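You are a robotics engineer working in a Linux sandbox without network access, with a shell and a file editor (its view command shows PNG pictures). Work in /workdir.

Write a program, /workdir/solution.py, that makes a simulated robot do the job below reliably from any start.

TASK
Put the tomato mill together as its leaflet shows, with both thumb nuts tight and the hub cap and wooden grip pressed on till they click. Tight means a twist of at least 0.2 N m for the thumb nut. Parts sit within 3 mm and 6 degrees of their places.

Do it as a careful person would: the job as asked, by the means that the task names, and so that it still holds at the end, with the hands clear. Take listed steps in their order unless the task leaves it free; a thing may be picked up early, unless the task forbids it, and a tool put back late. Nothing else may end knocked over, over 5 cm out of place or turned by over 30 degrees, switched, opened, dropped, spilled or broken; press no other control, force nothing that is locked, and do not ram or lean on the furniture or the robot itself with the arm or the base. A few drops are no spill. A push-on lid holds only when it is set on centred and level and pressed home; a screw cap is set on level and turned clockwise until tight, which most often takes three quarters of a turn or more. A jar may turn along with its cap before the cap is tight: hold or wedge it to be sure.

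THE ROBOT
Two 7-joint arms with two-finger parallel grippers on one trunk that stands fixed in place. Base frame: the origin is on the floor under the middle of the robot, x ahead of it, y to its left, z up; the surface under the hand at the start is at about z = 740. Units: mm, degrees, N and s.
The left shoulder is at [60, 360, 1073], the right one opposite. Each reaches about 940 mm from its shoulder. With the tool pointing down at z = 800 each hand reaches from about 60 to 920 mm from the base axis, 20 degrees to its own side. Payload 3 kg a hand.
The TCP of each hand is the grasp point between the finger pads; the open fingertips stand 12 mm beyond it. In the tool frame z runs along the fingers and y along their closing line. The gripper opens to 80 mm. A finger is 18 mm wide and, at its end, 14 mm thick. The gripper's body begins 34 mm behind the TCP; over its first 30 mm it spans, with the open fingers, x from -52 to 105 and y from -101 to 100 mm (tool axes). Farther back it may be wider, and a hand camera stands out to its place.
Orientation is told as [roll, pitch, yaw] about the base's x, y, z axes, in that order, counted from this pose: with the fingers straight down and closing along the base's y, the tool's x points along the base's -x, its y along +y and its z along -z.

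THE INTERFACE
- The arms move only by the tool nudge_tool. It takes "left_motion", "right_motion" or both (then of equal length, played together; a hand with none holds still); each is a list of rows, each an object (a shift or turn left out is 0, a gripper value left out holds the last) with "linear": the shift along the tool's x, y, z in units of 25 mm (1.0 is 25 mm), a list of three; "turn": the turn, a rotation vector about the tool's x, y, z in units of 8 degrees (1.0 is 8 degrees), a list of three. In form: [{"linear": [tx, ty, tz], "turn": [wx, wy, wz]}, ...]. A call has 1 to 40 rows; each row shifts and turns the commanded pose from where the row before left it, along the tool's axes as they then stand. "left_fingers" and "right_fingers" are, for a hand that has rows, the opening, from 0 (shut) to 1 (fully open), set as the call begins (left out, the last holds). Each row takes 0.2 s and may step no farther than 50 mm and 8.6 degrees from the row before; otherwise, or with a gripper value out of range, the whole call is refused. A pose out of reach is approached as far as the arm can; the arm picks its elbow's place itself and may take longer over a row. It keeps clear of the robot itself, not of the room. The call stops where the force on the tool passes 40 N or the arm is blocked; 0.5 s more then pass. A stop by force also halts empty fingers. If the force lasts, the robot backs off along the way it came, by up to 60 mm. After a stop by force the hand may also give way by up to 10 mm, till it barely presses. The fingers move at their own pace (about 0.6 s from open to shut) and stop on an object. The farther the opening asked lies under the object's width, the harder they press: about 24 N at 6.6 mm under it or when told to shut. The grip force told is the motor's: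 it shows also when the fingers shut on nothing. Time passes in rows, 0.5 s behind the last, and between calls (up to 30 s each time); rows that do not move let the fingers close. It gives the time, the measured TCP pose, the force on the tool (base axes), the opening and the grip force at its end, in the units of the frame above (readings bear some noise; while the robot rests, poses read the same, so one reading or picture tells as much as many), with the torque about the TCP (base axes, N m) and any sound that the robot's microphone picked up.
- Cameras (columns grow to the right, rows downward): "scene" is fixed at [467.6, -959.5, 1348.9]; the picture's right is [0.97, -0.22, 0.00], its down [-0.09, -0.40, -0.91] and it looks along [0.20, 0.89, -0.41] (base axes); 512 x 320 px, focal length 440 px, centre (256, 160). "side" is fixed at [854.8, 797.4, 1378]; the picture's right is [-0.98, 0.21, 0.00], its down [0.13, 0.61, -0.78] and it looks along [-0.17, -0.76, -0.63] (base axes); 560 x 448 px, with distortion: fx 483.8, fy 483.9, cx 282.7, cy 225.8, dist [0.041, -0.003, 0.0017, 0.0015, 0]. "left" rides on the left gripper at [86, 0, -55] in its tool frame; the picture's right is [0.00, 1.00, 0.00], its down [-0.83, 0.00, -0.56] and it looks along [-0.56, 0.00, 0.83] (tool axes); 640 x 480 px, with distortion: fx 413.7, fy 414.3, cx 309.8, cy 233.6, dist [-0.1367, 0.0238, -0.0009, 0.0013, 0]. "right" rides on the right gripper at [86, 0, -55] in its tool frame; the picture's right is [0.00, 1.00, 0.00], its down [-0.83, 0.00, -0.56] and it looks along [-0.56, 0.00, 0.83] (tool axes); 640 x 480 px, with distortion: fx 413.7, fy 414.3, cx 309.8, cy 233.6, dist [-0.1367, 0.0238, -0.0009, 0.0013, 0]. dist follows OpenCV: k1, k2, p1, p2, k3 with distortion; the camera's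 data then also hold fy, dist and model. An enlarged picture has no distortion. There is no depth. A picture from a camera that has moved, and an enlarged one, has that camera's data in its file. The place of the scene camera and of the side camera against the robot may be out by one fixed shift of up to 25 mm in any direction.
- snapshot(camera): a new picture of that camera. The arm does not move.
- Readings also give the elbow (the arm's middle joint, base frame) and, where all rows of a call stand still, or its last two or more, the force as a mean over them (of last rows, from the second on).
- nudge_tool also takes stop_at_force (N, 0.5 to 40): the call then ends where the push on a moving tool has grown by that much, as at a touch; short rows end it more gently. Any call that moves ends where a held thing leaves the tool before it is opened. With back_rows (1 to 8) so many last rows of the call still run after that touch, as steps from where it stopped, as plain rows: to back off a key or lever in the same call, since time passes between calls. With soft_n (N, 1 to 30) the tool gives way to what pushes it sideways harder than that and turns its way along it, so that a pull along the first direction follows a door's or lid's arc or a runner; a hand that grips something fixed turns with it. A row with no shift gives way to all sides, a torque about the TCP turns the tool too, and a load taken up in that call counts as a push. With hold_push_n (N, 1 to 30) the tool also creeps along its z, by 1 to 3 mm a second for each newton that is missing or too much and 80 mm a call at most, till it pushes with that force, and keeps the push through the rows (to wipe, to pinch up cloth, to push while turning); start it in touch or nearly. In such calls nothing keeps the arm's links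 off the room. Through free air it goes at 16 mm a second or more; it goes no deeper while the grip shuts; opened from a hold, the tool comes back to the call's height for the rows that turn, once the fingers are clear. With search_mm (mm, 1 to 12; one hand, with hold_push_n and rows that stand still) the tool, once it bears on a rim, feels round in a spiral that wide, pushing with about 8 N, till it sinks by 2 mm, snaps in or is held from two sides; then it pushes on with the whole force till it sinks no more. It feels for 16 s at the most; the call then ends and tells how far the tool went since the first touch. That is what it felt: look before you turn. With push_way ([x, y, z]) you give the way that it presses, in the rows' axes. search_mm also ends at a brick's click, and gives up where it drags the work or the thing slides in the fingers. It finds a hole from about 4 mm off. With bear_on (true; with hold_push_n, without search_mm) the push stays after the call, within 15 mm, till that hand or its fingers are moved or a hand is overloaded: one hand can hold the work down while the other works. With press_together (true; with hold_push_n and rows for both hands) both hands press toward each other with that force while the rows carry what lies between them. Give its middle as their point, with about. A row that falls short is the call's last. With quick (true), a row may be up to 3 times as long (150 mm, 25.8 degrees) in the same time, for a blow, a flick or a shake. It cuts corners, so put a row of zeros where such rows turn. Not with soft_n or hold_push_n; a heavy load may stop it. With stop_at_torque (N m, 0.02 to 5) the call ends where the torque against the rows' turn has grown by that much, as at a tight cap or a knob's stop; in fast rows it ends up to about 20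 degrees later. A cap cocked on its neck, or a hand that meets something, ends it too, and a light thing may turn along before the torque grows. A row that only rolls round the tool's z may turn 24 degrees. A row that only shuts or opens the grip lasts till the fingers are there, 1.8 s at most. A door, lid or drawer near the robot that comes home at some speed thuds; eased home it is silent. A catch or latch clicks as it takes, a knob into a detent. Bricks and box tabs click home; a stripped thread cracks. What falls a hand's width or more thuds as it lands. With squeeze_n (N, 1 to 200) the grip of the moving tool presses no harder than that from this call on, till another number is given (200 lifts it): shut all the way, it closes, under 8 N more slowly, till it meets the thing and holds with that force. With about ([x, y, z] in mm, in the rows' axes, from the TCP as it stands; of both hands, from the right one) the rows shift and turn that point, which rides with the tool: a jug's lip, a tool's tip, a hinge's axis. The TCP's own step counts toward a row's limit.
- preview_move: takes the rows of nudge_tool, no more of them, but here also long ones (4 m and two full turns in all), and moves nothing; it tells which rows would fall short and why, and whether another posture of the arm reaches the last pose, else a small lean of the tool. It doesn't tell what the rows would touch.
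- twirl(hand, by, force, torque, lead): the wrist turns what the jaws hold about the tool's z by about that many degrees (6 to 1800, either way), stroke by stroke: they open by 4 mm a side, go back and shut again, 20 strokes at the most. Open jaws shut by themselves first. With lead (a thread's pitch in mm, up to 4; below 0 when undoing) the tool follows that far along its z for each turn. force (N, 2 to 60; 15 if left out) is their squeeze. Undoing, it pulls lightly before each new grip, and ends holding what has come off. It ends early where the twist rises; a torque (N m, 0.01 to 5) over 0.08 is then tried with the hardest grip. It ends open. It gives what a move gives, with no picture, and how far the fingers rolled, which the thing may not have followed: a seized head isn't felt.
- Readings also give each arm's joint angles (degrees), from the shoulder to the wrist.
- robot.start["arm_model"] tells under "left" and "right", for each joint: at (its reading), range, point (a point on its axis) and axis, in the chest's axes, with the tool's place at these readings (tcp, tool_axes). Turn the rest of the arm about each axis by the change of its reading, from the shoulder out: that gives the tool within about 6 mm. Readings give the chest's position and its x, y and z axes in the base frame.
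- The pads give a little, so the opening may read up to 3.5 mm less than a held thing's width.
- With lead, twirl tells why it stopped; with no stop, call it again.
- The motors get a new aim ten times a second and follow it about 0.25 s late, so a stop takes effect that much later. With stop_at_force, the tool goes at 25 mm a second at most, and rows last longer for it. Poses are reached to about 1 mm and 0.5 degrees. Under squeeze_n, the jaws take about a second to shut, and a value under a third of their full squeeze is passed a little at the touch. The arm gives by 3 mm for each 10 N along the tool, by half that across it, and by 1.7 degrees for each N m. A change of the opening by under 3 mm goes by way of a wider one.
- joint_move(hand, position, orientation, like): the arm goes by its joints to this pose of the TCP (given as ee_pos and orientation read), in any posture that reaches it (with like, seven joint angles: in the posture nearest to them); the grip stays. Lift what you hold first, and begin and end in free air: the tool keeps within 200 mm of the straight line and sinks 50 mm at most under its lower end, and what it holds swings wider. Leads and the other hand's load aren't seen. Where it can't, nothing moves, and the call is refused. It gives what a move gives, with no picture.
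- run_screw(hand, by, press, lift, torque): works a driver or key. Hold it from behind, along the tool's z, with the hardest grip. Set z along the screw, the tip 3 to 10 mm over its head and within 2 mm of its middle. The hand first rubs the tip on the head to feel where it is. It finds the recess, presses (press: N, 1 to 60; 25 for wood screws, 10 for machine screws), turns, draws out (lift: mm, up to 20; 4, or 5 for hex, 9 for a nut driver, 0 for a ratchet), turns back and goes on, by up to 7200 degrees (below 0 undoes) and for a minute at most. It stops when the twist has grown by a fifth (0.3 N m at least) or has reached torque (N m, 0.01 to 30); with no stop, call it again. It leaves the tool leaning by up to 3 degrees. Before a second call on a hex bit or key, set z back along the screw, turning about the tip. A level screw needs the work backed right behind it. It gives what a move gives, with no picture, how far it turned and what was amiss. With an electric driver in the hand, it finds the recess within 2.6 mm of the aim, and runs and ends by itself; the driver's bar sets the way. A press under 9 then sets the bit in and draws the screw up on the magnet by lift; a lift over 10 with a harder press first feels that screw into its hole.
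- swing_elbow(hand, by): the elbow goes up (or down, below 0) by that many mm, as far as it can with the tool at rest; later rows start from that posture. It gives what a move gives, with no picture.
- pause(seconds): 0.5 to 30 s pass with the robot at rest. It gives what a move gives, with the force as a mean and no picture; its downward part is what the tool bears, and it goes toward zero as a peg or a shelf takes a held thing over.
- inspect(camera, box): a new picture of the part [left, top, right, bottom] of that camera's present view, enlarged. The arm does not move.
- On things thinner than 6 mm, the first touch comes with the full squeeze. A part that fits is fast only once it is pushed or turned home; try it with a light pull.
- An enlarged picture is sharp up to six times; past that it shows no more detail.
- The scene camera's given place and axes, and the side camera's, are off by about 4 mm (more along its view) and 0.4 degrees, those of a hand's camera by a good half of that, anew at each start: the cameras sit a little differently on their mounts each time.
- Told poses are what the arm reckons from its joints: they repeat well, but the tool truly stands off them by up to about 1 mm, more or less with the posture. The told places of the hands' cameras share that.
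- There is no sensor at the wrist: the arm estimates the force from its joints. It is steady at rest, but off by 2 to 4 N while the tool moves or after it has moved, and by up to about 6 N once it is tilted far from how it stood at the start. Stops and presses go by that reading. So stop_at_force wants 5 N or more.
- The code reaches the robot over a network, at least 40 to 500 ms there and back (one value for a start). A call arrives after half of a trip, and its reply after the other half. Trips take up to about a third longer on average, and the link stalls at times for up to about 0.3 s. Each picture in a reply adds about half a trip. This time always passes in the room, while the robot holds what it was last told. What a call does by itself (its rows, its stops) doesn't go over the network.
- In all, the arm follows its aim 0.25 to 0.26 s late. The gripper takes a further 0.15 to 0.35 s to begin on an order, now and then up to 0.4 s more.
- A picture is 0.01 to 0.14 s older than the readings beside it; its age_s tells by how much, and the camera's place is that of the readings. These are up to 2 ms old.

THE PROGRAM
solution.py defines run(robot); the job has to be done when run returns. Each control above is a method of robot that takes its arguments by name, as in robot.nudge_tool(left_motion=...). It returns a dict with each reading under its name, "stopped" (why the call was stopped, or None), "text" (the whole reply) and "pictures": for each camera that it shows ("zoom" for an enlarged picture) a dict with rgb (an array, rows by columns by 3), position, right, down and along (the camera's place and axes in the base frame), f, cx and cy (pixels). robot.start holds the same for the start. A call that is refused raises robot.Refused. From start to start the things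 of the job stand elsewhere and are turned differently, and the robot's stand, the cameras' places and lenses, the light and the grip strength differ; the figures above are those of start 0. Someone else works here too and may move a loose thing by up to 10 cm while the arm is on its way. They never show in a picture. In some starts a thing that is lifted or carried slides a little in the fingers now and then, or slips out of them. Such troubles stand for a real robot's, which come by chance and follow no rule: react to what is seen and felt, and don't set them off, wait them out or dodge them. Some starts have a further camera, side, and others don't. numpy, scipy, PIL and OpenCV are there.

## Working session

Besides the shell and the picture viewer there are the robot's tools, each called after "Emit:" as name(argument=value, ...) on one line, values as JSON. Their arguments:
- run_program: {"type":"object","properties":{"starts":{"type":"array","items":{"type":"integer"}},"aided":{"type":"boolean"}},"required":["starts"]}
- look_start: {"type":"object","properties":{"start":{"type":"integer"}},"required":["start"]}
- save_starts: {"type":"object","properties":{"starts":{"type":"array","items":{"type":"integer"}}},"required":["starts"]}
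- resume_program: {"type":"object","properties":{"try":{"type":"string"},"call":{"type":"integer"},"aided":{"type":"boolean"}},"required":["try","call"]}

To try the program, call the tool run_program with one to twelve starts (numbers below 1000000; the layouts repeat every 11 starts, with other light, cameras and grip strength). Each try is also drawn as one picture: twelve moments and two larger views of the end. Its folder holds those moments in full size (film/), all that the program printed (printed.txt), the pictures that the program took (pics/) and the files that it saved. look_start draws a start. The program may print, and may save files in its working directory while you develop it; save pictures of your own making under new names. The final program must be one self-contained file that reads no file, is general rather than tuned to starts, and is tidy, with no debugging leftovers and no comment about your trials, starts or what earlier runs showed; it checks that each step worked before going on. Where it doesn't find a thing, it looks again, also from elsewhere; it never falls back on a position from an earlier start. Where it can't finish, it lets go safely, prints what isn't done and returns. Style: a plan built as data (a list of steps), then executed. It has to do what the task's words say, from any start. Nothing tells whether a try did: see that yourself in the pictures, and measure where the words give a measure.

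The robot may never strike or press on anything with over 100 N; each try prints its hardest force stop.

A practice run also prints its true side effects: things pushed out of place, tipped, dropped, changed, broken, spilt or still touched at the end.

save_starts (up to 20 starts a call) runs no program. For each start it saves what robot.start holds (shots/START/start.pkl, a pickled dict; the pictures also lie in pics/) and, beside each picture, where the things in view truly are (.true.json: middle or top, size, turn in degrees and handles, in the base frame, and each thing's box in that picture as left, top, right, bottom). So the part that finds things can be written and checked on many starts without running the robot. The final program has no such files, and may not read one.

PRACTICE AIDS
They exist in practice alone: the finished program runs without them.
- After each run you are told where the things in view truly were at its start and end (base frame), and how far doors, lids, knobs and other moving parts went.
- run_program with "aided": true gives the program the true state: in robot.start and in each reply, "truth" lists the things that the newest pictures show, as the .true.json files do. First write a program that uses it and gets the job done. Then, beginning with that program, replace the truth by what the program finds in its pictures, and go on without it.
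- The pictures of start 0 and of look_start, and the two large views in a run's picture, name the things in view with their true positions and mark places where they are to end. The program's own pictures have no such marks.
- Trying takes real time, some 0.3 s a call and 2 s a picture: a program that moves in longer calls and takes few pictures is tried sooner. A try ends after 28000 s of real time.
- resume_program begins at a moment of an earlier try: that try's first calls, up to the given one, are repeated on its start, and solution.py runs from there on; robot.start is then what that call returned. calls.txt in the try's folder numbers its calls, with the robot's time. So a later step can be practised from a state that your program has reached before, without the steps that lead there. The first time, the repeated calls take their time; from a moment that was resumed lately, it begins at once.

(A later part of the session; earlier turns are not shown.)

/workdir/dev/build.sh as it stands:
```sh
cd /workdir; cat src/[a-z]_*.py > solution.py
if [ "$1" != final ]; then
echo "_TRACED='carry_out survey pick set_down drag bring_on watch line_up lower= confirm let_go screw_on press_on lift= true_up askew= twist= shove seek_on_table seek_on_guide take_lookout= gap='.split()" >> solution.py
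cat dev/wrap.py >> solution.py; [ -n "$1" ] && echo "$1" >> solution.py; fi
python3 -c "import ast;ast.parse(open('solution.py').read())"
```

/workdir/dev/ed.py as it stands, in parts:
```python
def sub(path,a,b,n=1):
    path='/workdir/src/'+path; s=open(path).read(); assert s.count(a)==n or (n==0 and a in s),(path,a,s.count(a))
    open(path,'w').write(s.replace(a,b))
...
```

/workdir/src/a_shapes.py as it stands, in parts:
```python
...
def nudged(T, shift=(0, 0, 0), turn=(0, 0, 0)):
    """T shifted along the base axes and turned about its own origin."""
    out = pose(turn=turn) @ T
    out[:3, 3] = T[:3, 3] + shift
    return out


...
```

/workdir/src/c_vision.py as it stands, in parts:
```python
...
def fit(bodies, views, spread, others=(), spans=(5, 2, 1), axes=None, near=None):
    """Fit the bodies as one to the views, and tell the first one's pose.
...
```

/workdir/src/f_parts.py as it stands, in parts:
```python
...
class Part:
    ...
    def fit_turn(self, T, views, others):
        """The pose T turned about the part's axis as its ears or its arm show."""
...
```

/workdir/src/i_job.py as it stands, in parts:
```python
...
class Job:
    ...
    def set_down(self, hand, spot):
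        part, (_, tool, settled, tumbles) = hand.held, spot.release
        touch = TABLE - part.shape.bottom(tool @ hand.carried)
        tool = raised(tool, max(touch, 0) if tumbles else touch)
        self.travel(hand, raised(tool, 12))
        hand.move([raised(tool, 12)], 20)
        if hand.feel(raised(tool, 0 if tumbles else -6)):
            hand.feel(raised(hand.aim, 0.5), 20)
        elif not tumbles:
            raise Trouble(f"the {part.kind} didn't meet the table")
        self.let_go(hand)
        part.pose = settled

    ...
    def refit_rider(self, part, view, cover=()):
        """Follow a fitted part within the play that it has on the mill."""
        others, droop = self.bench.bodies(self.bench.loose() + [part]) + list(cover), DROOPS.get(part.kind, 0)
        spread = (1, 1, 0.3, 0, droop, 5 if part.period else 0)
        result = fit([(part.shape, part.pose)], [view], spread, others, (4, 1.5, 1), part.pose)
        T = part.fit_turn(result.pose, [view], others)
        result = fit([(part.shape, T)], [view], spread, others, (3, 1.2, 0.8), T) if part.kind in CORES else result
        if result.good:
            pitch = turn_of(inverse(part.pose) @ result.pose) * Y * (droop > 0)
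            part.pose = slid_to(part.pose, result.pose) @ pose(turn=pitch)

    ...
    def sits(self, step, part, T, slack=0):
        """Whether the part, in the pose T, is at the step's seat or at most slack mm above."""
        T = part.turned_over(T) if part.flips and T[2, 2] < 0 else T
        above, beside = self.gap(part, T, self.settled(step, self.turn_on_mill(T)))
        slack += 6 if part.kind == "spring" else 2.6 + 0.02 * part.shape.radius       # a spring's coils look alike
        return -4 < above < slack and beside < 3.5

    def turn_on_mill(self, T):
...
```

```bash
cd /workdir; cp -r src /tmp/src_026; python3 - <<'E'
exec(open('dev/ed.py').read())
sub('i_job.py','''        result = fit([(part.shape, part.pose)], [view], spread, others, (4, 1.5, 1), part.pose)
        T = part.fit_turn(result.pose, [view], others)
''','''        centred = nudged(part.pose, (self.bench.mill - part.pose)[:3, 3] * (1, 1, 0))
        result = fit([(part.shape, centred)], [view], spread, others, (4, 1.5, 1), centred)
        T = part.fit_turn(result.pose, [view], others)
''')
sub('i_job.py','''        return -4 < above < slack and beside < 3.5
''','''        return -4 < above < slack and beside < (6 if part.clicked else 3.5)
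''')
sub('i_job.py','0 if tumbles else -6)','0 if tumbles else -10)')
E
cat src/e_hands.py; cat src/h_planning.py
```

```text
# ---------------------------------------------------------------- the hands


class Trouble(Exception):
    """Something didn't go as meant; the step may be tried again after a new look round."""


class Stuck(Trouble):
    """There is no way to move a part as things stand."""


DOWN = pose(turn=(0, 180, 0))
APART = 245     # how far a wrist keeps from the other hand at rest


def tool_pose(at, yaw, lean=(0, 0, 0)):
    """The fingers straight down at this yaw, then leant over by a level rotation vector."""
    return pose(at, lean) @ pose(turn=(0, 0, yaw)) @ DOWN


def lean_of(T):
    return unit(np.cross(T[:3, 2], Z)) * (180 - tilt_of(T))


def yaw_of(T):
    return heading((pose(turn=-lean_of(T)) @ T @ DOWN)[:3, 0])


def raised(T, height):
    return nudged(T, (0, 0, height))


class Hand:
    """One arm with its gripper and camera. aim is the pose that it was last told to take."""

    def __init__(self, robot, name, readings):
        self.robot, self.name, self.readings = robot, name, readings
        model = robot.start["arm_model"][name]
        self.shoulder = robot.start["chest position"] + np.array(model["point"][1]) @ robot.start["chest axes"]
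        self.side = np.sign(self.shoulder[1])
        self.rolls = np.sort(-np.sign(np.dot(model["axis"][6], model["tool_axes"][2])) * np.array(model["range"][6]))
        self.home = tool_pose(self.shoulder + (400, -20 * self.side, 30), 0)
        self.posture = list(readings[name + "_joint angles"])
        self.aim, self.mount, self.grey = self.tool, CAMERA, None
        self.held, self.hold, self.heard = None, None, ""
        self.carried = None         # the held part's pose in the tool's frame
        self.wide = View(robot.start["pictures"][name], name, self.tool, self.width)

    @property
    def tool(self):
        T = pose(self.readings[self.name + "_ee_pos"])
        T[:3, :3] = Rotation.from_euler("xyz", self.readings[self.name + "_orientation"], degrees=True).as_matrix()
        return T @ DOWN

    @property
    def width(self):
        return self.readings[self.name + "_width"]

    @property
    def twisted(self):
        """Whether the shoulder has wound itself toward its stop, which shortens the arm's reach."""
        return abs(self.readings[self.name + "_joint angles"][0]) > 105

    def bodies(self):
        return [(PALM, self.tool)] + finger_bodies(self.tool, self.width)

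    def call(self, control, **arguments):
        reply = getattr(self.robot, control)(**arguments)
        self.readings.update({key: value for key, value in reply.items() if key.startswith(("left_", "right_"))})
        self.heard += str(reply.get("heard") or "")
        return reply

    def yaw(self, T):
        """The yaw of a pose, counted the way that the wrist can turn to it."""
        straight = heading(T[:3, 3] - self.shoulder) + self.rolls.mean()
        return straight + wrap(yaw_of(T) - straight)

    def reach(self, T):
        """The way from the shoulder to the wrist's middle joint in this pose."""
        flange = T[:3, 3] - 210 * T[:3, 2] - self.shoulder
        return flange - 88 * unit(flange - (flange @ T[:3, 2]) * T[:3, 2])

    def forearm(self, T):
        """Points on the underside of the wrist and the forearm in this pose."""
        reach = self.reach(T)
        across, back = unit(np.cross(T[:3, 2], reach)), 0.42 * Z - 0.9 * unit(reach * (1, 1, 0))
        middles = np.array([(-50, 0), (0, 0), (50, 0), *itertools.product((-25, 25), (50, 100, 150))]) @ [across, back]
        return (self.shoulder + reach + middles[:, None] + BALL).reshape(-1, 3)

    def strain(self, T):
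        """How awkward a pose is for the arm; infinite where it is out of reach."""
        stretch = np.linalg.norm(self.reach(T))
        roll = self.yaw(T) - heading(T[:3, 3] - self.shoulder)
        spare = min(roll - self.rolls[0], self.rolls[1] - roll)
        apart = flat(T[:3, 3] - 200 * T[:3, 2] - self.home[:3, 3] * (1, -1, 1))
        if not 280 < stretch < 715 or spare < 10 or apart < APART:
            return np.inf
        return 2 * max(stretch - 695, 0) + 0.7 * max(35 - spare, 0)

    def line(self, start, goal, pace, swing=8):
        """Poses after start up to goal, at most pace mm and swing degrees apart."""
        a, b = (np.r_[T[:3, 3], lean_of(T), self.yaw(T)] for T in (start, goal))
        change = b - a
        count = max(np.linalg.norm(change[:3]) / pace, (np.linalg.norm(change[3:6]) + abs(change[6])) / swing, 1)
        count = int(np.ceil(count - 1e-6))
        return [tool_pose(p[:3], p[6], p[3:6]) for p in a + np.outer(np.arange(1, count + 1) / count, change)]

    def path(self, corners, pace, swing=8):
        return [T for a, b in zip([self.aim] + corners, corners) for T in self.line(a, b, pace, swing)]

    def rows(self, poses):
        steps = [inverse(a) @ b for a, b in zip([self.aim] + poses, poses)]
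        return {self.name + "_motion": [{"linear": (s[:3, 3] / 25).tolist(), "turn": (turn_of(s) / 8).tolist()}
                                        for s in steps]}

    def can_follow(self, corners):
        """Ask the robot whether the arm gets through these poses."""
        return "fall short" not in self.call("preview_move", **self.rows(self.path(corners, 400, 60)))["text"]

    def follow(self, poses, **options):
        """Go through the poses; tells why the arm stopped, if it did."""
        while poses:
            piece, poses = poses[:40], poses[40:]
            stopped = self.call("nudge_tool", **self.rows(piece), **options)["stopped"]
            emptied = "left the tool" in (stopped or "")
            if self.held and (emptied or self.width < 0.5 * self.hold.grasp.width):
                part, self.held, self.aim = self.held, None, self.tool
                part.pose = None
                raise Trouble(f"the {part.kind} slipped out of the fingers")
            if emptied:     # late news of a slip that is already known
                self.aim = self.tool
                poses = piece[np.argmin([np.linalg.norm(T - self.aim) for T in piece]):] + poses
            elif stopped:
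                way = unit(piece[-1][:3, 3] - self.aim[:3, 3])
                straight = "stop_at_force" in options
                self.aim = nudged(self.aim, way * (way @ (self.tool - self.aim)[:3, 3])) if straight else self.tool
                return stopped
            else:
                self.aim = piece[-1]
        return None

    def move(self, corners, pace=45, **options):
        """Move through free air, and take what the arm ends off its aim into the reckoning."""
        stopped = self.follow(self.path(corners, pace), **options)
        shift, turn = (self.tool - self.aim)[:3, 3], turn_of(self.tool @ inverse(self.aim))
        self.aim = nudged(self.aim, shift - 0.6 * np.clip(shift, -0.8, 0.8), turn - 0.6 * np.clip(turn, -0.4, 0.4))
        if stopped or np.linalg.norm(shift) > 12:
            raise Trouble(f"the {self.name} hand didn't get where it was sent ({stopped or 'out of reach'})")

    def untwist(self):
        """Go home by the joints, in the posture of the start."""
        self.move([raised(self.aim, max(self.home[2, 3] - self.aim[2, 3], 0))])
        reply = self.call("joint_move", hand=self.name, position=self.home[:3, 3].tolist(), orientation=[0, 0, 0],
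                          like=self.posture)
        self.aim = self.tool if reply["stopped"] else self.home

    def feel(self, goal, force=6, pace=2):
        """Move straight to the goal, gently; tells whether a touch ended the move."""
        return bool(self.follow(self.path([goal], pace), stop_at_force=force))

    def rub(self, middle, radius, twist):
        """Go once round a small level circle, twisting to and fro."""
        self.follow([nudged(middle, radius * towards(angle), Z * twist * np.sin(np.radians(2 * angle)))
                     for angle in range(0, 360, 24)] + [middle] * 2)

    def fingers(self, opening):
        """Open to so many mm, or shut with 0."""
        self.follow([self.aim] * (3 if opening == 0 else 2), **{self.name + "_fingers": min(opening / 80, 1.0)})

    def look(self, points=None):
        """A picture of all that the camera sees, or an enlarged one of these points."""
        if points is None:
            picture = self.call("snapshot", camera=self.name)["pictures"][self.name]
        else:
            spots = np.clip(self.wide.project(apply(self.wide.tool @ inverse(self.tool), points)), 0, self.wide.size)
            half = np.array([4, 3]) * np.clip((np.ptp(spots, axis=0) / (8, 6)).max() + 7, 14, 80)
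            middle = np.clip((spots.min(0) + spots.max(0)) / 2, half, self.wide.size - half)
            frame = [int(round(v)) for v in (*(middle - half), *(middle + half))]
            picture = self.call("inspect", camera=self.name, box=frame)["pictures"]["zoom"]
        return View(picture, self.name, self.tool, self.width, self.mount, self.grey)


# ---------------------------------------------------------------- choosing ways, grasps and places

HIGH = TABLE + 215      # an empty hand travels at least this high
# others are the loose parts in the way; room is the space that a plan needs, as points.
Hold = namedtuple("Hold", "cost hand grasp start tool others")
Release = namedtuple("Release", "cost tool settled tumbles")
Spot = namedtuple("Spot", "cost release others room")
Shove = namedtuple("Shove", "cost hand tool opening shift others room frees")
STANDOFF = 7            # how far behind a part the fingers come down to push it
NOWHERE = Spot(np.inf, None, set(), NOTHING)


def route(hand, goal, relief):
    """Poses that lead to a point over the goal: high for an empty hand, as low as is clear for a loaded one."""
    body = hand_points(hand.width)[::2]
    if hand.held:
        body = np.vstack([body, hand.held.points(hand.carried)])
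    pace, berth, margin, floor = (25, 14, 14, TABLE) if hand.held else (42, 24, 25, HIGH)
    straight = [hand.aim] + hand.line(hand.aim, goal, 5, 2)
    aside = np.cross(unit((goal - hand.aim)[:3, 3] * (1, 1, 0)), Z)
    best = np.inf, None
    for detour in (0, 50, -50, 100, -100) if hand.held else (0,):
        via = [nudged(straight[len(straight) // 2], detour * aside)] if detour else []
        ends = [raised(T, TABLE - T[2, 3]) for T in [hand.aim] + via + [goal]]
        poses = ends[:1] + sum((hand.line(a, b, pace) for a, b in zip(ends, ends[1:])), [])
        gaps = np.array([relief.gap(np.vstack([apply(T, body), hand.forearm(T)]), berth) for T in poses])
        heights = np.maximum(TABLE + margin - gaps, floor)
        heights[-1] = max(heights[-1], goal[2, 3])
        heights = ndimage.maximum_filter1d(heights, 5 if hand.held else 3)
        heights = np.minimum(np.maximum.accumulate(heights), np.maximum.accumulate(heights[::-1])[::-1])
        if not hand.held:
            heights = np.maximum(heights, np.linspace(hand.aim[2, 3], goal[2, 3], len(poses)))
        poses = [raised(T, height - TABLE) for T, height in zip(poses, heights)]
        cost = (heights - TABLE).sum() + 2 * abs(detour) + 1e4 * sum(np.isinf(hand.strain(T)) for T in poses[1:-1])
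        best = min(best, (cost, poses), key=lambda pair: pair[0])
    return best[1]


def backed(tool):
    """The pose from which the fingers slide onto a part."""
    return tool @ pose((0, 0, -18))


def awkwardness(hand, tool, opening, relief):
    """How hard it is for the hand to take hold, or let go, in this pose; infinite where it can't."""
    lean = 180 - tilt_of(tool)
    cost = 0.4 * lean + hand.strain(tool) if lean < 72 else np.inf
    for T in (tool, backed(tool))[:1 + (lean > 10)]:
        if cost < np.inf:
            cost += relief.crowding(T, opening) / (1 + (lean > 10))
    headroom = relief.gap(hand.forearm(tool), 14) if cost < np.inf else 0
    return cost + 30 * (headroom < 25) if headroom > 8 else np.inf


def arm_room(hand, tool, opening):
    """The space that an arm takes up to grasp in this pose, as points."""
    body = hand_points(opening)
    return np.vstack([apply(tool, body), apply(backed(tool), body), hand.forearm(tool) - 14 * Z])


def toll(parts):
    """The cost of moving these parts out of the way."""
    return sum(100 + 2 * part.shape.radius for part in parts)


def outlay(plan):
    """The cost of a hold or a shove, with that of clearing its way."""
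    return plan.cost + toll(plan.others)


class Room:
    """What stands round a part, now or later on. The movable parts may be cleared away first.

    A hand that comes in level may pass under the mill's bowl.
    """

    def __init__(self, bench, part, movable=(), later=False, level=False):
        extra = bench.foreseen(part) if later else NOTHING
        self.eaves = [other for other in bench.known(bench.loose()) if level and other.kind == "bowl"]
        self.part, self.relief = part, bench.relief([part, *self.eaves], extra)
        self.loose = {other: Relief(other.points()) for other in movable}
        self.fixed = bench.relief([part, *self.eaves, *movable], extra) if movable else self.relief

    def hindrance(self, hand, tool, opening):
        """How hard it is to take hold in this pose, and the loose parts that have to go first."""
        if any(bowl.shape.depth(apply(inverse(bowl.pose) @ tool, PALM.cloud)).max() > -4 for bowl in self.eaves):
            return np.inf, set()
        cost = awkwardness(hand, tool, opening, self.relief)
        if cost < np.inf or not self.loose:
            return cost, set()
        cost = awkwardness(hand, tool, opening, self.fixed) + 20
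        return cost, {other for other, relief in self.loose.items()
                      if cost < np.inf and flat(other.middle() - tool[:3, 3]) < 170 + 4 * other.shape.radius
                      and awkwardness(hand, tool, opening, relief) == np.inf}

    def holds(self, hand, T, fitting=False):
        """The ways for the hand to pick the part up from the pose T, the easiest first."""
        part, found = self.part, []
        for U in [T] + [part.turned_over(T)] * part.flips:
            for grasp in part.grasps:
                tool = U @ grasp.pose
                if tool[2, 2] < -0.69 and abs(tool[2, 1]) < 0.56 and (grasp.fits or not fitting):
                    cost, others = self.hindrance(hand, tool, grasp.opening)
                    if cost < np.inf:
                        cost += grasp.cost + 0.03 * abs(hand.yaw(tool) - hand.yaw(hand.aim))
                        found.append(Hold(cost, hand, grasp, U, tool, others))
        return sorted(found, key=outlay)


def tipped(up, towards_up, most):
    """The rotation that turns the direction up onto towards_up, by at most so many degrees."""
    angle = np.degrees(np.arccos(np.clip(up @ towards_up, -1, 1)))
    return pose(turn=unit(np.cross(up, towards_up) + 1e-7 * Y) * min(angle, most))


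def release(part, grasp, rank):
    """How to let a part go over the origin so that it comes to lie in its rest of that rank; None if there is no way.

    Where the hand can't stand it down squarely, the part is let go leaning, or from a little above the table.
    """
    carried, rest = inverse(grasp.pose), part.rests[rank]
    axis = carried[:3, 2]
    ups = ([carried[:3, :3] @ apply(pose(turn=angle * Z), rest) for angle in range(0, 360, part.period)] if part.period
           else [rest[2] * axis + flat(rest) * unit(axis[2] * axis - Z + 1e-6 * X)])
    up = min(ups + [-up for up in ups] * part.flips, key=lambda up: up[2])
    options, leeway = [], grasp.leeway if part.period or rank == 0 else STEADY
    for lean in (0, 6, 11, *range(STEADY, leeway + 1, 8)):
        tool = tipped(apply(tipped(up, -Z, lean), up), Z, 180)
        points = part.points(tool @ carried)
        foot = points[points[:, 2] < points[:, 2].min() + 1].mean(0)
        tool = nudged(tool, (-foot[0], -foot[1], TABLE - part.shape.bottom(tool @ carried)))
        drop = max(TABLE + 1 - apply(tool, finger_points(round(grasp.opening)))[:, 2].min(),
                   TABLE + 4 - apply(tool, PALM.cloud)[:, 2].min(), 0)
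        if tool[2, 2] < -0.35 and drop <= (20 if leeway > 3 * STEADY else 4):
            fall = pose(TABLE * Z) @ tipped(tool[:3, :3] @ up, Z, 180) @ pose(-TABLE * Z)
            settled = part.resting(fall @ tool @ carried)
            centring = pose(-apply(settled, part.shape.middle) * (1, 1, 0))
            options.append(Release(2 * lean + 3 * drop, centring @ raised(tool, drop), centring @ settled,
                                   lean > STEADY or drop > 0))
    return min(options, key=lambda option: option.cost, default=None)


class Places:
    """The spots of the table where a part may be left: for the left hand, or if need be anywhere."""

    def __init__(self, bench, room, left, reserved, anywhere):
        self.room, self.part, self.left, self.inland = room, room.part, left, bench.inland
        self.later, tall = Room(bench, self.part, list(room.loose), later=True), self.part.shape.high[2]
        heights = room.fixed.widened(4) - TABLE
        taken = Relief(reserved[reserved[:, 2] < TABLE + tall + 12] * (1, 1, 0) + (TABLE + 1) * Z).widened(10) - TABLE
        far = [Relief.inside(np.maximum(heights, taken) < level) for level in (0.5, 45)]
        self.space = np.minimum(far[0] * (0.65 if tall > 45 else 1), far[1] * 0.6)
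        spots = Relief.LOW + Relief.CELL * (np.argwhere((self.inland > 25)[::5, ::5]) * 5 + 0.5)
        remote = ((np.linalg.norm(spots - left.shoulder[:2], axis=1) > 785)
                  | (np.linalg.norm(spots - left.home[:2, 3] * (1, -1), axis=1) < APART))
        self.spots, self.remote = spots[~remote | anywhere], remote[~remote | anywhere]

    def options(self, hold, way):
        """Where the part, let go in this way, finds room, the likeliest first: cost, spot, move, parts in the way."""
        options, loose = [], list(self.room.loose)
        for angle in range(0, 360, 20):
            turn = pose(turn=(0, 0, angle + yaw_of(hold.tool) - yaw_of(way.tool)))
            footprint = few(self.part.points(turn @ way.settled), 80)[:, :2]
            cells = Relief.cells(self.spots[:, None] + footprint)
            space, inland = self.space[cells].min(1), self.inland[cells].min(1)
            met = np.array([self.room.loose[other].widened(14)[cells].max(1) > TABLE for other in loose], bool)
            met = met.reshape(len(loose), len(self.spots))
            costs = (way.cost + 0.12 * np.linalg.norm(self.spots - hold.tool[:2, 3], axis=1) + 0.15 * abs(wrap(angle))
                     + 2.5 * np.maximum(32 - space, 0) + 0.8 * np.maximum(60 - inland, 0)
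                     + toll([self.part]) * self.remote)
            options += [(costs[i], i, pose((*self.spots[i], 0)) @ turn,
                         hold.others | {other for other, hit in zip(loose, met[:, i]) if hit})
                        for i in np.flatnonzero((space > 4) & (inland > 18))]
        return sorted(options, key=lambda option: option[0] + toll(option[-1]))

    def next_holds(self, T, rank):
        """The easiest hold, if there is one, by which the part is got on from the pose T in its rest of that rank."""
        holds = self.later.holds(self.left, T, fitting=rank == 0)
        return list(itertools.islice((hold for hold in holds if rank == 0 or any(
            release(self.part, hold.grasp, better) for better in range(rank))), 1))

    def best(self, hold, rank):
        """The best spot for the part, held so, to lie in its rest of that rank."""
        hand, way, best, tried = hold.hand, release(self.part, hold.grasp, rank), NOWHERE, Counter()
        options = self.options(hold, way) if way else []
        for cost, i, move, others in options[:1500] + options[1500::11]:
            if cost + toll(others) >= best.cost or len(tried) > 60:
                break
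            if tried[i] > (2 if self.part.period or rank else 0):
                continue
            tool, settled = move @ way.tool, move @ way.settled
            more, crowd = self.room.hindrance(hand, tool, hold.grasp.opening)
            cost, others = cost + more + 0.1 * abs(hand.yaw(tool) - hand.yaw(hold.tool)), others | crowd
            if cost + toll(others) < best.cost:
                again = self.next_holds(settled, rank)
                tried[i] += not again
                if again or self.remote[i]:
                    others = others.union(*[next_hold.others for next_hold in again])
                    cost += toll(others) + (again[0].cost if again else 30)
                    room = [arm_room(h.hand, h.tool, h.grasp.opening) for h in [hold, hold._replace(tool=tool)] + again]
                    spot = Spot(cost, way._replace(tool=tool, settled=settled), others,
                                np.vstack(room + [self.part.points(settled)]))
                    best = min(best, spot, key=lambda spot: spot.cost)
        return best


def shovers(hand, part, way):
    """Poses and openings for sliding a part that way: the fingers shut behind it to push, or astride it to pull."""
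    middle = apply(part.pose, part.shape.skin.mean(0)) * (1, 1, 0) + max(part.shape.bottom(part.pose), TABLE) * Z
    outward, across = unit((middle - hand.shoulder) * (1, 1, 0)), np.cross(Z, way)
    along, aside, up = ((part.points() - middle) @ np.c_[way, across, Z]).T
    rear, opening = along[(up < 14) & (np.abs(aside) < 14)].min(initial=0), round(np.ptp(aside)) + SPARE
    ways = [(0, yaw, lean) for yaw in range(0, 360, 90) for lean in (0 * Z, 26 * way, 26 * outward, 42 * outward)]
    ways += [(opening, yaw, -lean * way) for yaw in (0, 180) for lean in (0, 28, 38, 47) if opening <= 80]
    for opening, yaw, lean in ways:
        tool = tool_pose((0, 0, 0), heading(way) + yaw, np.cross(lean, Z))
        tips = apply(tool, finger_points(opening))
        tips = tips[tips[:, 2] < tips[:, 2].min() + 11]
        offset = ((aside.min() + aside.max()) / 2 * across - (tips @ way).mean() * way if opening
                  else (rear - STANDOFF - (tips @ way).max()) * way)
        yield nudged(tool, middle + offset + (3 - tips[:, 2].min()) * Z), opening


def shoves(bench, hands, part, movable):
    """Ways to slide a part out of a tight place, the best first."""
    room, under, found = Room(bench, part, movable), Room(bench, part, movable, level=True), []
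    touching = lambda relief, shift, berth: np.mean(relief.widened(berth)[Relief.cells(part.points() + shift)] > TABLE)

    def farther(shove, shift, room):
        travel = shift + unit(shift) * STANDOFF * (not shove.opening)
        cost, others = room.hindrance(shove.hand, nudged(shove.tool, travel), shove.opening)
        met = {other for other, relief in room.loose.items() if touching(relief, shift, 4) > touching(relief, 0, 4)}
        return shove._replace(cost=max(shove.cost, cost), shift=shift, others=shove.others | others | met)

    itself = Relief(part.points())
    for angle in heading(bench.mill[:3, 0]) + np.arange(0, 360, 15):
        going = [Shove(cost + 30 * (not opening), hand, tool, opening, None, others, None, False)
                 for hand in hands for tool, opening in shovers(hand, part, towards(angle))
                 if awkwardness(hand, tool, opening, itself) < np.inf
                 for cost, others in [(under if opening else room).hindrance(hand, tool, opening)]]
        for shift in np.outer(range(20, 121, 20), towards(angle)):
            going = [farther(shove, shift, under) for shove in going if shove.cost < np.inf]
            if (not going or touching(room.fixed, shift, 4) > touching(room.fixed, 0, 4)
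                    or bench.inland[Relief.cells(part.points() + shift)].min() < 10):
                break
            best = min((farther(shove, shift, room) for shove in going), key=outlay)
            if best.cost < np.inf and not touching(room.fixed, shift, 0):
                after = [hold.cost + toll(hold.others | best.others) for hand in hands
                         for hold in room.holds(hand, part.resting(nudged(part.pose, shift)))]
                cost = best.cost + min(after, default=2000 + toll(best.others)) + 0.3 * flat(shift)
                space = np.vstack([arm_room(best.hand, best.tool, best.opening), part.points()])
                found.append(best._replace(cost=cost + 100 * touching(room.fixed, shift, 44), frees=bool(after),
                                           room=np.vstack([space + share * shift for share in (0, 0.5, 1)])))
    return sorted(found, key=lambda shove: shove.cost)


def lookouts(hand, other, targets, bodies, relief, beside):
    """Poses from which the hand's camera sees the targets, the best first.

    Each target is a set of points with the bodies, besides the given ones, that may hide them.
    With beside, the view is a low one, across the other hand's line of sight.
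    """
    focus = np.mean([points.mean(0) for points, _ in targets], 0)
    straight, across = heading(focus - hand.shoulder), heading(focus - apply(other.tool, CAMERA[:3, 3]))
    crowd = cKDTree(apply(other.tool, hand_points(other.width)))
    asides, dips = (range(-12, 70, 12), (16, 27, 38)) if beside else (range(-100, 101, 20), (42, 56))
    options = []
    for aside, dip, distance in itertools.product(asides, dips, (270, 350)):
        level = towards(straight + aside)
        eye = focus - distance * (level * np.cos(np.radians(dip)) - Z * np.sin(np.radians(dip)))
        tool = tool_pose((0, 0, 0), straight + aside, np.cross(level, Z) * (56 - dip))
        tool = nudged(tool, eye - apply(tool, CAMERA[:3, 3]))
        body = np.vstack([apply(tool, hand_points(80)[::3]), hand.forearm(tool)])
        if (hand.strain(tool) < 15 and relief.gap(body, 24) > 20
                and crowd.query(body, distance_upper_bound=60)[0].min() > 55):
            shown = min(in_sight(points, eye, bodies + more).mean() for points, more in targets)
            angle = abs(np.sin(np.radians(straight + aside - across))) if beside else 1 - abs(aside) / 1000
            options.append(((0.05 + shown) * angle / np.sqrt(distance), tool))
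    return [tool for _, tool in sorted(options, key=lambda option: -option[0])]
```

```bash
cd /workdir; cat dev/wrap.py; cat dev/rt.py; cat /tmp/sa.py; ls runs | tail -20
```

```text
# ================= development wrapper
import sys, time, pickle, traceback
_KIND={'mill stand':'stand','catch cup':'cup','mill bowl':'bowl','sieve disc':'sieve','paddle spindle':'spindle','steel spring':'spring','bridge bar':'bridge','spacer sleeve':'sleeve','crank arm':'crank','thumb nut':'nut','hub cap':'cap','wooden grip':'grip'}
class _D: best=None; t=0.0; n=0; calls=0; truth=[]; fits=[]; log=None; job=None; depth=0
def _log(*a):
    _D.log.write('%6.1f #%d '%(_D.t,_D.calls)+' '*_D.depth+' '.join(str(x) for x in a)+'\n'); _D.log.flush()
def _r(v,n=1): return '('+','.join('%.*f'%(n,x) for x in np.ravel(v))+')'
def _kind(shape): return next((k for k in SHAPES if SHAPES[k] is shape),'FINGER' if shape is FINGER else 'PALM')
def _true(kind,at):
    c=[t for t in _D.truth if _KIND.get(t['name'])==kind]
    if not c: return ''
    t=min(c,key=lambda t:np.linalg.norm(np.array(t['centre'])-at))
    return 'TRUE %s y%s t%s z%s'%(_r(t['centre'],0),t['yaw'],t['tilt'],_r(t['foot_top_z'],0))
_call=Hand.call
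def _hcall(self,control,**k):
    try: r=_call(self,control,**k)
    except Exception as e:
        _log('REFUSED',control,self.name,str(e)[:300]); raise
    _D.t=r.get('time_s',_D.t); _D.calls+=1
    if r.get('pictures'):
        _D.n+=len(r['pictures'])
        if r.get('truth'): _D.truth=r['truth']
    n=self.name
    if control=='twirl': _log('twirl',{a:b for a,b in k.items() if a!='hand'},[l for l in r['text'].split('\n') if not l.startswith(('left_','right_','chest','time'))],_r(r[n+'_ee_pos']),r[n+'_width'],'T',_r(r[n+'_torque'],2),'STOP',r['stopped'])
    elif control=='joint_move': _log('JOINT_MOVE',n,_r(r[n+'_ee_pos']),_r(r[n+'_joint angles'],0),r['stopped'])
    elif control=='preview_move':
        if 'fall short' in r['text']: _log('preview',n,r['text'][:260].replace('\n',' '))
    elif control=='nudge_tool':
        extra={a:(round(b,2) if isinstance(b,float) else b) for a,b in k.items() if not a.endswith('_motion')}
        _log('.',n[0],len(k[n+'_motion']),extra or '',_r(r[n+'_ee_pos']),_r(r[n+'_orientation']),'F',_r(r[n+'_force']),('T'+_r(r[n+'_torque'],2)) if 'stop_at_torque' in k else '','w',r[n+'_width'],('J'+_r(r[n+'_joint angles'],0)) if len(k[n+'_motion'])>7 and 'stop_at_force' not in k or r['stopped'] and 'blocked' in r['stopped'] else '',('STOP '+r['stopped'][:110]) if r['stopped'] else '',('HEARD '+str(r['heard'])) if r.get('heard') else '')
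    return r
Hand.call=_hcall
_look=Hand.look
def _hlook(self,points=None):
    v=_look(self,points); v.serial=_D.n; v.zoom=points is not None; return v
Hand.look=_hlook
_fit=fit
def fit(bodies,views,spread,others=(),spans=(5,2,1),axes=None,near=None):
    r=_fit(bodies,views,spread,others,spans,axes,near)
    f=sys._getframe(1); names=[]
    while f and len(names)<3:
        if not f.f_code.co_name.startswith('<') and f.f_code.co_name not in('g','best_fit'): names.append(f.f_code.co_name)
        f=f.f_back
    who,up=names[:2]
    if who=='fit_after': who,up=names[1:]
    if up=='sightings' or names[2]=='search': return r
    if who=='fit_turn':
        _D.turns=getattr(_D,'turns',[])+[r]
        if len(_D.turns)==5:
            b=best_fit(_D.turns); _D.turns=[]; _log('turn',up,_kind(bodies[0][0]),'e%.2f c%.2f s%.2f'%b[1:],'y%.1f t%.1f'%(heading(b.pose[:3,0]),tilt_of(b.pose)),_true(_kind(bodies[0][0]),b.pose[:3,3]))
        return r
    k=_kind(bodies[0][0]); names=lambda bs:[(_kind(s),T) for s,T in bs]
    _D.fits.append(dict(t=_D.t,who=who,up=up,bodies=names(bodies),others=names(others),spread=spread,spans=spans,axes=axes,near=near is not None,result=tuple(r),
        views=[dict(serial=v.serial,zoom=v.zoom,hand=v.hand,tool=v.tool,opening=v.opening,camera=v.camera,grey=v.grey,blockers=names(v.blockers)) for v in views]))
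    d=(r.pose-bodies[0][1])[:3,3]
    multi=who in('see_held','fit_on_guide') or up=='turned_best'
    if multi and _D.best and _D.best[0]==(who,_D.calls) and _D.best[1]>=r.quality: return r
    _D.best=((who,_D.calls),r.quality)
    if up!='recheck' or (r.shown>.3 and (r.quality<.4 or flat(d)>2.5)):
        _log('fit%d'%(len(_D.fits)-1),who,up if who=='refit' else '',k+'+'*(len(bodies)>1)+'~'*(near is not None),[v.hand[0]+str(v.serial) for v in views],'e%.2f c%.2f s%.2f'%r[1:],'d',_r(d),_r(turn_of(r.pose@inverse(bodies[0][1]))),'mid',_r(apply(r.pose,bodies[0][0].middle)),'y%.1f t%.1f'%(heading(r.pose[:3,0]),tilt_of(r.pose)),_true(k,r.pose[:3,3]))
    return r
def _trace(cls,name,result=False):
    f=getattr(cls,name)
    def g(self,*a,**k):
        _log('>',name,*[x.kind if hasattr(x,'kind') else x.name if hasattr(x,'name') else x.hand.name if hasattr(x,'hand') and hasattr(x.hand,'name') else '' for x in a]); _D.depth+=1
        try:
            r=f(self,*a,**k)
            if result: _log('<',name,_r(r))
            return r
        except Trouble as e:
            if not hasattr(e,'logged'): e.logged=1; _log('TROUBLE',e)
            raise
        finally:
            _D.depth-=1
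            if name=='carry_out': pickle.dump(_D.fits,open('fits.pkl','wb'))
    setattr(cls,name,g)
for _n in _TRACED:
    if hasattr(Job,_n.rstrip('=')): _trace(Job,_n.rstrip('='),_n.endswith('='))
_search=Bench.search
_sightings=Bench.sightings
def _rec(self,views,missing):
    _D.fits.append(dict(t=_D.t,who='search',missing=missing,parts=[(p.kind,p.pose,p.fitted) for p in self.parts],views=[dict(serial=v.serial,zoom=v.zoom,hand=v.hand,tool=v.tool,opening=v.opening,camera=v.camera,grey=v.grey,blockers=[(_kind(s),T) for s,T in v.blockers]) for v in views]))
def _bsearch(self,sweeps):
    before=self.missing(); _search(self,sweeps)
    _log('search: missing',[p.kind for p in self.missing()]); _rec(self,sweeps[0].views,[p.kind for p in before])
def _bsight(self,part,sweeps,rests,*a):
    r=_sightings(self,part,sweeps,rests,*a)
    if sys._getframe(1).f_code.co_name!='search':
        _rec(self,sweeps[0].views,[part.kind]); at=apply(r[0].fit.pose,part.shape.middle) if r else np.zeros(3)
        _log('sightings%d'%(len(_D.fits)-1),part.kind,' | '.join('%s t%d m%.2f sc%.2f q%.2f'%(_r(apply(x.fit.pose,part.shape.middle),0),tilt_of(x.fit.pose),x.merit,x.score,x.fit.quality) for x in r[:3]),_true(part.kind,at))
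    return r
Bench.search=_bsearch; Bench.sightings=_bsight
_run=run
def run(robot):
    _D.log=open('log.txt','w')
    try: _run(robot)
    except Exception:
        print(traceback.format_exc()[-1500:]); _log(traceback.format_exc())
    pickle.dump(_D.fits,open('fits.pkl','wb'))
    print('sim time %.0f, calls %d, cpu %.0f'%(_D.t,_D.calls,time.process_time()))
DROPS={}
_rng=None
_follow=Hand.follow
def _hfollow(self,poses,**k):
    if getattr(_D,'arm',None) is not None and self.held and not k and len(poses)>=5:
        n=max(1,int(round(_D.arm*len(poses)))); _D.arm=None
        _follow(self,poses[:n]); rest=(poses[n:n+2]+[poses[-1]]*2)[:2]; part=self.held
        _log('DROP',part.kind,'row',n,'of',len(poses),'from',_r(apply(self.tool@self.carried,part.shape.middle),0),'mill',_r(_D.job.bench.mill[:2,3],0))
        self.call('nudge_tool',**self.rows(rest),**{self.name+'_fingers':min((self.width+12)/80,1)}); self.aim=rest[-1]
        self.call('nudge_tool',**self.rows([self.aim]*3),**{self.name+'_fingers':0.0})
        self.held,part.pose=None,None
        raise Trouble(f'the {part.kind} was dropped by the harness')
    return _follow(self,poses,**k)
Hand.follow=_hfollow
_fetch=Job.fetch
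def _hfetch(self,step):
    global _rng
    r=_fetch(self,step); _D.job=self
    if _rng is None: _rng=np.random.default_rng(int(abs(self.left.robot.start['left_ee_pos'][0]*1000+self.left.robot.start['left_ee_pos'][1]*10)))
    seen=_D.__dict__.get('seen',[])
    if step not in seen and _rng.random()<DROPS.get(step.kind,DROPS.get('*',0)): _D.arm=_rng.uniform(*DROPS.get('range',(0,1)))
    _D.seen=seen+[step]
    if step not in seen and step.kind in DROPS.get('topple',()):
        hand=self.left; part=hand.held; at=self.free_spot(hand).release.tool[:3,3]; rel=self.bench.relief([part]); opts=[]
        for yaw in range(-180,180,20):
            for h in (30,45,60,80,110):
                T=tool_pose(at+h*Z,yaw)@pose(turn=(0,DROPS['topple'][step.kind],0))
                if hand.strain(T)<20 and hand.strain(tool_pose(at+h*Z,yaw))<20 and rel.gap(np.vstack([apply(T,hand_points(60)),hand.forearm(T),part.points(T@hand.carried)]),10)>6: opts.append((h+.05*abs(wrap(yaw-yaw_of(hand.aim)))+hand.strain(T),h,yaw,T))
        if opts:
            _,h,yaw,T=min(opts,key=lambda o:o[0]); self.travel(hand,T); hand.move([T],20)
            _log('DROP',part.kind,'from',_r(apply(hand.tool@hand.carried,part.shape.middle),0),'tilt',round(tilt_of(hand.tool@hand.carried)))
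            hand.held,part.pose=None,None; hand.fingers(60); hand.move([raised(hand.aim,60)])
            raise Trouble(f'the {part.kind} was toppled by the harness')
    return r
Job.fetch=_hfetch
_carry=Job.carry_out
def _hcarry(self,step):
    r=_carry(self,step)
    if DROPS and not r:
        _log('GAVE UP',step.kind); print('GAVE UP',step.kind)
        if step.kind in('spring','nut','grip','cap','sleeve'):
            self.bench.parts=[p for p in self.bench.parts if p.pose is not None or p.kind!=step.kind]; return True
    return r
Job.carry_out=_hcarry
exec(open('/workdir/dev/vt.py').read())
SH=dict(SHAPES,FINGER=FINGER,PALM=PALM)
def bodies_of(l): return [(SH[k],T) for k,T in l]
def rundir(r): return glob.glob(f'/workdir/runs/{r}')[0]
def fits_of(r): return pickle.load(open(rundir(r)+'/fits.pkl','rb'))
def view_of(r,d):
    files=sorted((f for f in glob.glob(rundir(r)+'/pics/*.png') if not os.path.basename(f).startswith('000')),key=lambda f:int(os.path.basename(f).split('_')[0]))
    f=files[d['serial']-1][:-4]; j=json.load(open(f+'.json')); j['rgb']=cv2.imread(f+'.png')[:,:,::-1]
    v=View(j,d['hand'],d['tool'],d['opening'],inverse(d['tool'])@d['camera'],d['grey']); v.blockers=bodies_of(d['blockers']); v.serial=d['serial']; return v
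def bench_of(rec):
    b=Bench()
    for p,(k,T,f) in zip(b.parts,rec['parts']): p.pose,p.fitted=T,f
    b.mill=b.stand.pose if b.stand.pose is not None else b.mill
    return b
import re
def truths_of(r):
    out={}
    for l in open(rundir(r)+'/log.txt'):
        m=re.search(r' fit(\d+) .*TRUE \(([-\d,]+)\) y([-\d.]+) t(\d+)',l)
        if m: out[int(m[1])]=(np.array(m[2].split(','),float),float(m[3]),int(m[4]))
    return out
exec(open('/workdir/dev/rt.py').read())
for r in sys.argv[1:]:
    F=fits_of(r); TR=truths_of(r); rec=None; n=0; last=None
    for i,f in enumerate(F):
        if f['who']=='search': rec=f
        elif f['up']=='turned_best' and rec and len(rec['missing'])==1 and len(f['views'])==1 and f['views'][0]['zoom'] and f['bodies'][0][0]==rec['missing'][0] and f['views'][0]['serial']!=last and i in TR:
            last=f['views'][0]['serial']; n+=1
            if n>4: break
            b=bench_of(rec); part=next(p for p in b.missing() if p.kind==rec['missing'][0]); views=[view_of(r,d) for d in f['views']+rec['views']]
            T=f['bodies'][0][1]; t=time.time(); res=b.search_about(part,views,T); dt=time.time()-t
            close=b.refit(part,views[:1],res.pose)
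            print(r,i,part.kind,'guess',apply(T,part.shape.middle).round(),round(tilt_of(T)),'q%.2f'%Fit(*f['result']).quality,'->',apply(res.pose,part.shape.middle).round(1),round(tilt_of(res.pose)),'q%.2f'%res.quality,'close %.2f'%close.quality,'%.0fs'%dt,'TRUE',TR[i],flush=True)
021_start13
021_start14
021_start2
021_start9
022_start2
023_start14
023_start15
023_start16
023_start17
023_start18
023_start2
024_start16
024_start3
025_start9
026_start20
026_start21
026_start22
026_start23
026_start24
026_start25
```

```bash
cd /workdir; export OMP_NUM_THREADS=1 OPENBLAS_NUM_THREADS=1; sh dev/build.sh "TRIES=8"; head -20 dev/vt.py; cat src/d_search.py; timeout 500 python3 /tmp/sa.py 026_start20
```

```text
import sys,json,glob,os,time,pickle
src=''.join(open(f).read() for f in sorted(glob.glob('/workdir/src/[a-z]_*.py')))
exec(compile(src,'src','exec'))
sys.path.insert(0,'/workdir/dev')
from mont import mont
R0=np.diag([-1.,1.,-1.])
def loadview(path,hand,opening,mount=CAMERA,grey=None):
    j=json.load(open(path+'.json')); j['rgb']=cv2.imread(path+'.png')[:,:,::-1]
    C=np.eye(4); U,_,V=np.linalg.svd(np.array([j['right'],j['down'],j['along']]).T); C[:3,:3]=U@V; C[:3,3]=j['position']
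    told=CAMERA.copy(); told[:3,3]={'left':(85.8,0,-54.2),'right':(85.7,0,-53.3)}[hand]
    v=View(j,hand,C@inverse(told),opening,mount,grey)
    if grey is None: v.grey=np.array([118,114,104.])
    return v
def draw(view,bodies,crop=None,out=400,gamma=0.8,others=()):
    im=(255*(view.image/255)**gamma).astype(np.uint8)[:,:,::-1].copy(); allp=[]
    for shape,T in bodies:
        p,w=shape.outline(apply(inverse(T),view.eye)); p=apply(T,p); p=p[view.sees(p,list(bodies)+list(others))]; allp.append(view.project(p))
    allp=np.vstack(allp)
    if len(allp)==0: return np.zeros((out,out,3),np.uint8)
    lo,hi=allp.min(0),allp.max(0); c=(lo+hi)/2; h=max(hi-lo)/2*1.15+4


# ---------------------------------------------------------------- searching the table


class Sweep:
    """The edges and tones of several views, laid out on level planes over a patch of the table."""

    def __init__(self, views, low, high, cell):
        self.views, self.cell, self.low = views, cell, np.array(low, float)
        self.knots = np.ceil((np.array(high) - low) / (8 * cell)).astype(int)
        self.shape = tuple(8 * self.knots)
        self.cache = {}

    def places(self, cells=None):
        """Where these cells lie, or all of them."""
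        cells = np.moveaxis(np.indices(self.shape), 0, -1) if cells is None else np.asarray(cells)
        return self.low + (cells + 0.5) * self.cell

    def warps(self, z):
        """For each view, the pixels of the plane's cells and whether it shows them."""
        if ("warps", z) not in self.cache:
            knots = self.places(8 * np.moveaxis(np.indices(self.knots), 0, -1) + 3.5)
            points = np.dstack([knots, np.full(self.knots, TABLE + z)])
            warps = []
            for view in self.views:
                spots = cv2.resize(view.project(points).astype(np.float32), self.shape[::-1])
                shown = cv2.remap(view.free, spots, None, cv2.INTER_NEAREST)
                shown[:4], shown[-4:], shown[:, :4], shown[:, -4:] = 0, 0, 0, 0
                warps.append((view, spots, cv2.erode(shown, None).astype(np.float32)))
            self.cache["warps", z] = [w for w in warps if w[2].any()]
        return self.cache["warps", z]

    def layer(self, what, z):
        """A tone's match, or a part of the edges' structure tensor, averaged over the views."""
        z = 3 * round(z / 3)
        if (what, z) not in self.cache:
            names = (what,) if what in TONES and what != "wire" else ("straight", "slant", "wire")
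            totals, count = np.zeros((len(names), *self.shape), np.float32), 1e-3
            for view, spots, shown in self.warps(z):
                colours = view.sample(spots)
                if len(names) == 1:
                    totals += shown * view.tone(colours, what)
                else:
                    gx, gy = (cv2.Sobel(np.log(colours + 25), -1, i, 1 - i, scale=1 / 8) for i in (0, 1))
                    xx, xy, yy = dots(gx, gx), dots(gx, gy), dots(gy, gy)
                    hue = np.log((colours[..., 0] + 6) / (colours[..., 2] + 6) * view.grey[2] / view.grey[0])
                    grey = np.exp(-(hue / 0.25) ** 2)
                    totals += np.array([xx - yy, 2 * xy, (xx + yy) * grey]) * (shown / (xx + yy + 0.003))
                count = count + shown
            self.cache.update({(name, z): total / count for name, total in zip(names, totals)})
        return self.cache[what, z]

    def add(self, score, what, point, factor):
        """Add to each cell's score what the layer shows at this offset from it."""
        (i, j), (n, m) = np.round(point[:2] / self.cell).astype(int), self.shape
        part = self.layer(what, point[2])[max(i, 0):max(n + min(i, 0), 0), max(j, 0):max(m + min(j, 0), 0)]
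        score[max(-i, 0):max(-i, 0) + len(part), max(-j, 0):max(-j, 0) + part.shape[1]] += part * float(factor)

    def cover(self, points):
        """The cells within the points' hull, seen from above."""
        cells = np.round((points[:, :2] - self.low) / self.cell - 0.5).astype(np.int32)
        return cv2.fillConvexPoly(np.zeros(self.shape, np.uint8), cv2.convexHull(cells[:, ::-1].copy()), 1) > 0

    def guesses(self, shape, rest, period, doubt, count):
        """The likeliest poses of a shape that lies as in rest, turned by up to period; doubt lowers a cell's score."""
        rest = nudged(rest, -apply(rest, shape.middle) * (1, 1, 0))
        eye = apply(inverse(rest), (0.1, 0.2, 1e4))
        points, ways = shape.outline(eye)
        keep = ~shape.hides(points, eye) & (np.abs(ways @ rest[2, :3]) < 0.8) & (points @ rest[2, :3] < 60)
        keep = np.flatnonzero(keep)[::keep.sum() // 60 + 1]
        points, ways = apply(rest, points[keep]), np.angle((ways[keep] @ rest[:3, :3].T) @ (1, 1j, 0))
        skin = np.flatnonzero(shape.skin @ rest[2, :3] < 60)
        skin = skin[::len(skin) // 25 + 1]
        best, angles = np.full(self.shape, -1, np.float32), np.zeros(self.shape)
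        step = np.degrees(2 * self.cell / np.linalg.norm(points[:, :2], axis=1).max())
        for angle in np.linspace(0, period, int(period / step) + 1, endpoint=False):
            T = pose((0, 0, -TABLE), (0, 0, angle))
            score = np.zeros(self.shape, np.float32)
            for point, twice in zip(apply(T, points), 2 * (ways + np.radians(angle))):
                self.add(score, "straight", point, -np.cos(twice) / len(points))
                self.add(score, "slant", point, -np.sin(twice) / len(points))
            for point, tone in zip(apply(T @ rest, shape.skin[skin]), shape.tones[skin]):
                self.add(score, tone, point, 0.5 / len(skin))
            angles[score > best] = angle
            best = np.maximum(best, score)
        best -= doubt
        tops = np.argwhere((best == ndimage.maximum_filter(best, int(14 / self.cell))) & (best > 0.25))
        tops = tops[np.argsort(-best[tuple(tops.T)])[:count]]
        return [(float(best[i, j]), pose((*self.places((i, j)), 0), (0, 0, angles[i, j])) @ rest) for i, j in tops]


def table_grey(view):
    """The table's colour in a view of it."""
    points = np.array([(x, y, TABLE) for x in range(560, 900, 12) for y in range(-300, 420, 12)])
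    spots = view.project(points)
    return np.median(view.sample(spots[view.within(spots)]), 0)
026_start20 25 bridge guess [654.  55. 764.] 0 q0.34 -> [659.4  55.2 751.9] 24 q0.66 close 0.78 7s TRUE (array([660.,  55., 751.]), -88.0, 24)
026_start20 367 bridge guess [666.  75. 751.] 24 q0.53 -> [659.1  55.6 753.7] 23 q0.61 close 0.67 7s TRUE (array([663.,  56., 750.]), -88.0, 20)
026_start20 423 bridge guess [657.  56. 764.] 0 q0.34 -> [661.5  56.3 752.1] 20 q0.66 close 0.79 7s TRUE (array([663.,  56., 750.]), -88.0, 20)
026_start20 473 bridge guess [668.  75. 751.] 20 q0.61 -> [661.1  56.4 753.5] 20 q0.64 close 0.70 7s TRUE (array([664.,  56., 750.]), -88.0, 17)
```

```bash
cd /workdir; grep -n "TROUBLE\|> seek_on\|> shove\|sightings\|> pick bridge\|> carry_out" runs/026_start20/log.txt | cut -c1-260 | sed -n 1,70p
```

```text
1:   0.0 #0 > carry_out stand
11:  15.0 #12  > pick bridge left
27:  47.0 #24   TROUBLE the bridge slipped out of the fingers
36:  63.6 #34   sightings24 bridge (654,55,764) t0 m0.90 sc0.98 q0.52 | (660,55,746) t0 m0.86 sc1.03 q0.40 | (655,36,764) t0 m0.82 sc0.87 q0.50 TRUE (660,55,751) y-88.0 t24 z(740,762)
37:  63.6 #34   > seek_on_table bridge  
105: 105.8 #54 > carry_out cup
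151: 139.8 #74 > carry_out bowl
231: 188.3 #106 > carry_out sieve
310: 272.6 #148 > carry_out spindle
397: 358.0 #196 > carry_out sleeve
452: 403.0 #220 > carry_out sleeve
502: 444.9 #243 > carry_out spring
593: 540.1 #291 > carry_out bridge
597: 540.1 #291   > shove bridge left
606: 569.2 #300    > seek_on_table bridge 
658: 579.2 #305   > pick bridge left
662: 595.0 #308    TROUBLE the bridge can't be seen where last found
670: 611.5 #317   sightings422 bridge (657,56,764) t0 m0.92 sc1.00 q0.53 | (663,57,746) t0 m0.90 sc1.07 q0.43 | (657,39,764) t0 m0.83 sc0.88 q0.51 TRUE (663,56,750) y-88.0 t20 z(740,761)
671: 611.5 #317   > seek_on_table bridge  
726: 623.8 #322   > shove bridge left
736: 666.1 #332    > seek_on_table bridge 
743: 675.5 #337   > shove bridge left
754: 699.7 #347    > seek_on_table bridge 
761: 706.0 #352   > shove bridge left
772: 734.5 #362    > seek_on_table bridge 
824: 743.8 #369   > pick bridge left
829: 759.0 #372    TROUBLE the bridge can't be seen where last found
837: 776.8 #381   sightings540 bridge (665,57,746) t0 m1.03 sc1.00 q0.71 | (666,40,746) t0 m0.85 sc0.86 q0.56 | (660,57,764) t0 m0.82 sc0.91 q0.46 TRUE (665,56,746) y-86.0 t0 z(740,752)
838: 776.8 #381   > seek_on_table bridge  
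845: 787.6 #386   sightings542 nut (624,72,747) t0 m1.02 sc1.04 q0.66 | (624,73,747) t179 m0.72 sc0.87 q0.33 | (624,69,753) t90 m0.61 sc0.65 q0.38 TRUE (624,72,747) y-14.0 t0 z(740,754)
846: 787.6 #386   > seek_on_table nut  
881: 834.3 #408   > shove bridge left
891: 866.9 #418    > seek_on_table bridge 
943: 873.3 #423    TROUBLE the bridge can't be seen where it was slid to
951: 896.0 #433   sightings613 bridge (620,84,746) t0 m0.97 sc1.01 q0.61 | (617,81,764) t0 m0.76 sc0.91 q0.36 | (717,119,772) t90 m0.73 sc0.82 q0.41 TRUE (620,83,746) y-92.0 t0 z(740,752)
952: 896.0 #433   > seek_on_table bridge  
962: 905.9 #438   > pick bridge right
985: 937.7 #456   > pick bridge left
1056: 988.2 #489 > carry_out nut
1080:1009.7 #501    TROUBLE the nut slipped out of the fingers
1088:1027.0 #511   sightings680 nut (578,53,747) t0 m0.92 sc0.92 q0.62 | (578,53,747) t179 m0.61 sc0.70 q0.32 | (578,50,753) t90 m0.54 sc0.53 q0.37 TRUE (578,53,747) y3.0 t0 z(740,754)
1089:1027.0 #511   > seek_on_table nut  
1169:1339.4 #553 > carry_out nut
1238:1566.4 #587 > carry_out spindle
1255:1582.2 #596 > carry_out crank
1310:1613.9 #616 > carry_out grip
1383:1687.3 #654 > carry_out crank
1404:1702.2 #663 > carry_out cap
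```

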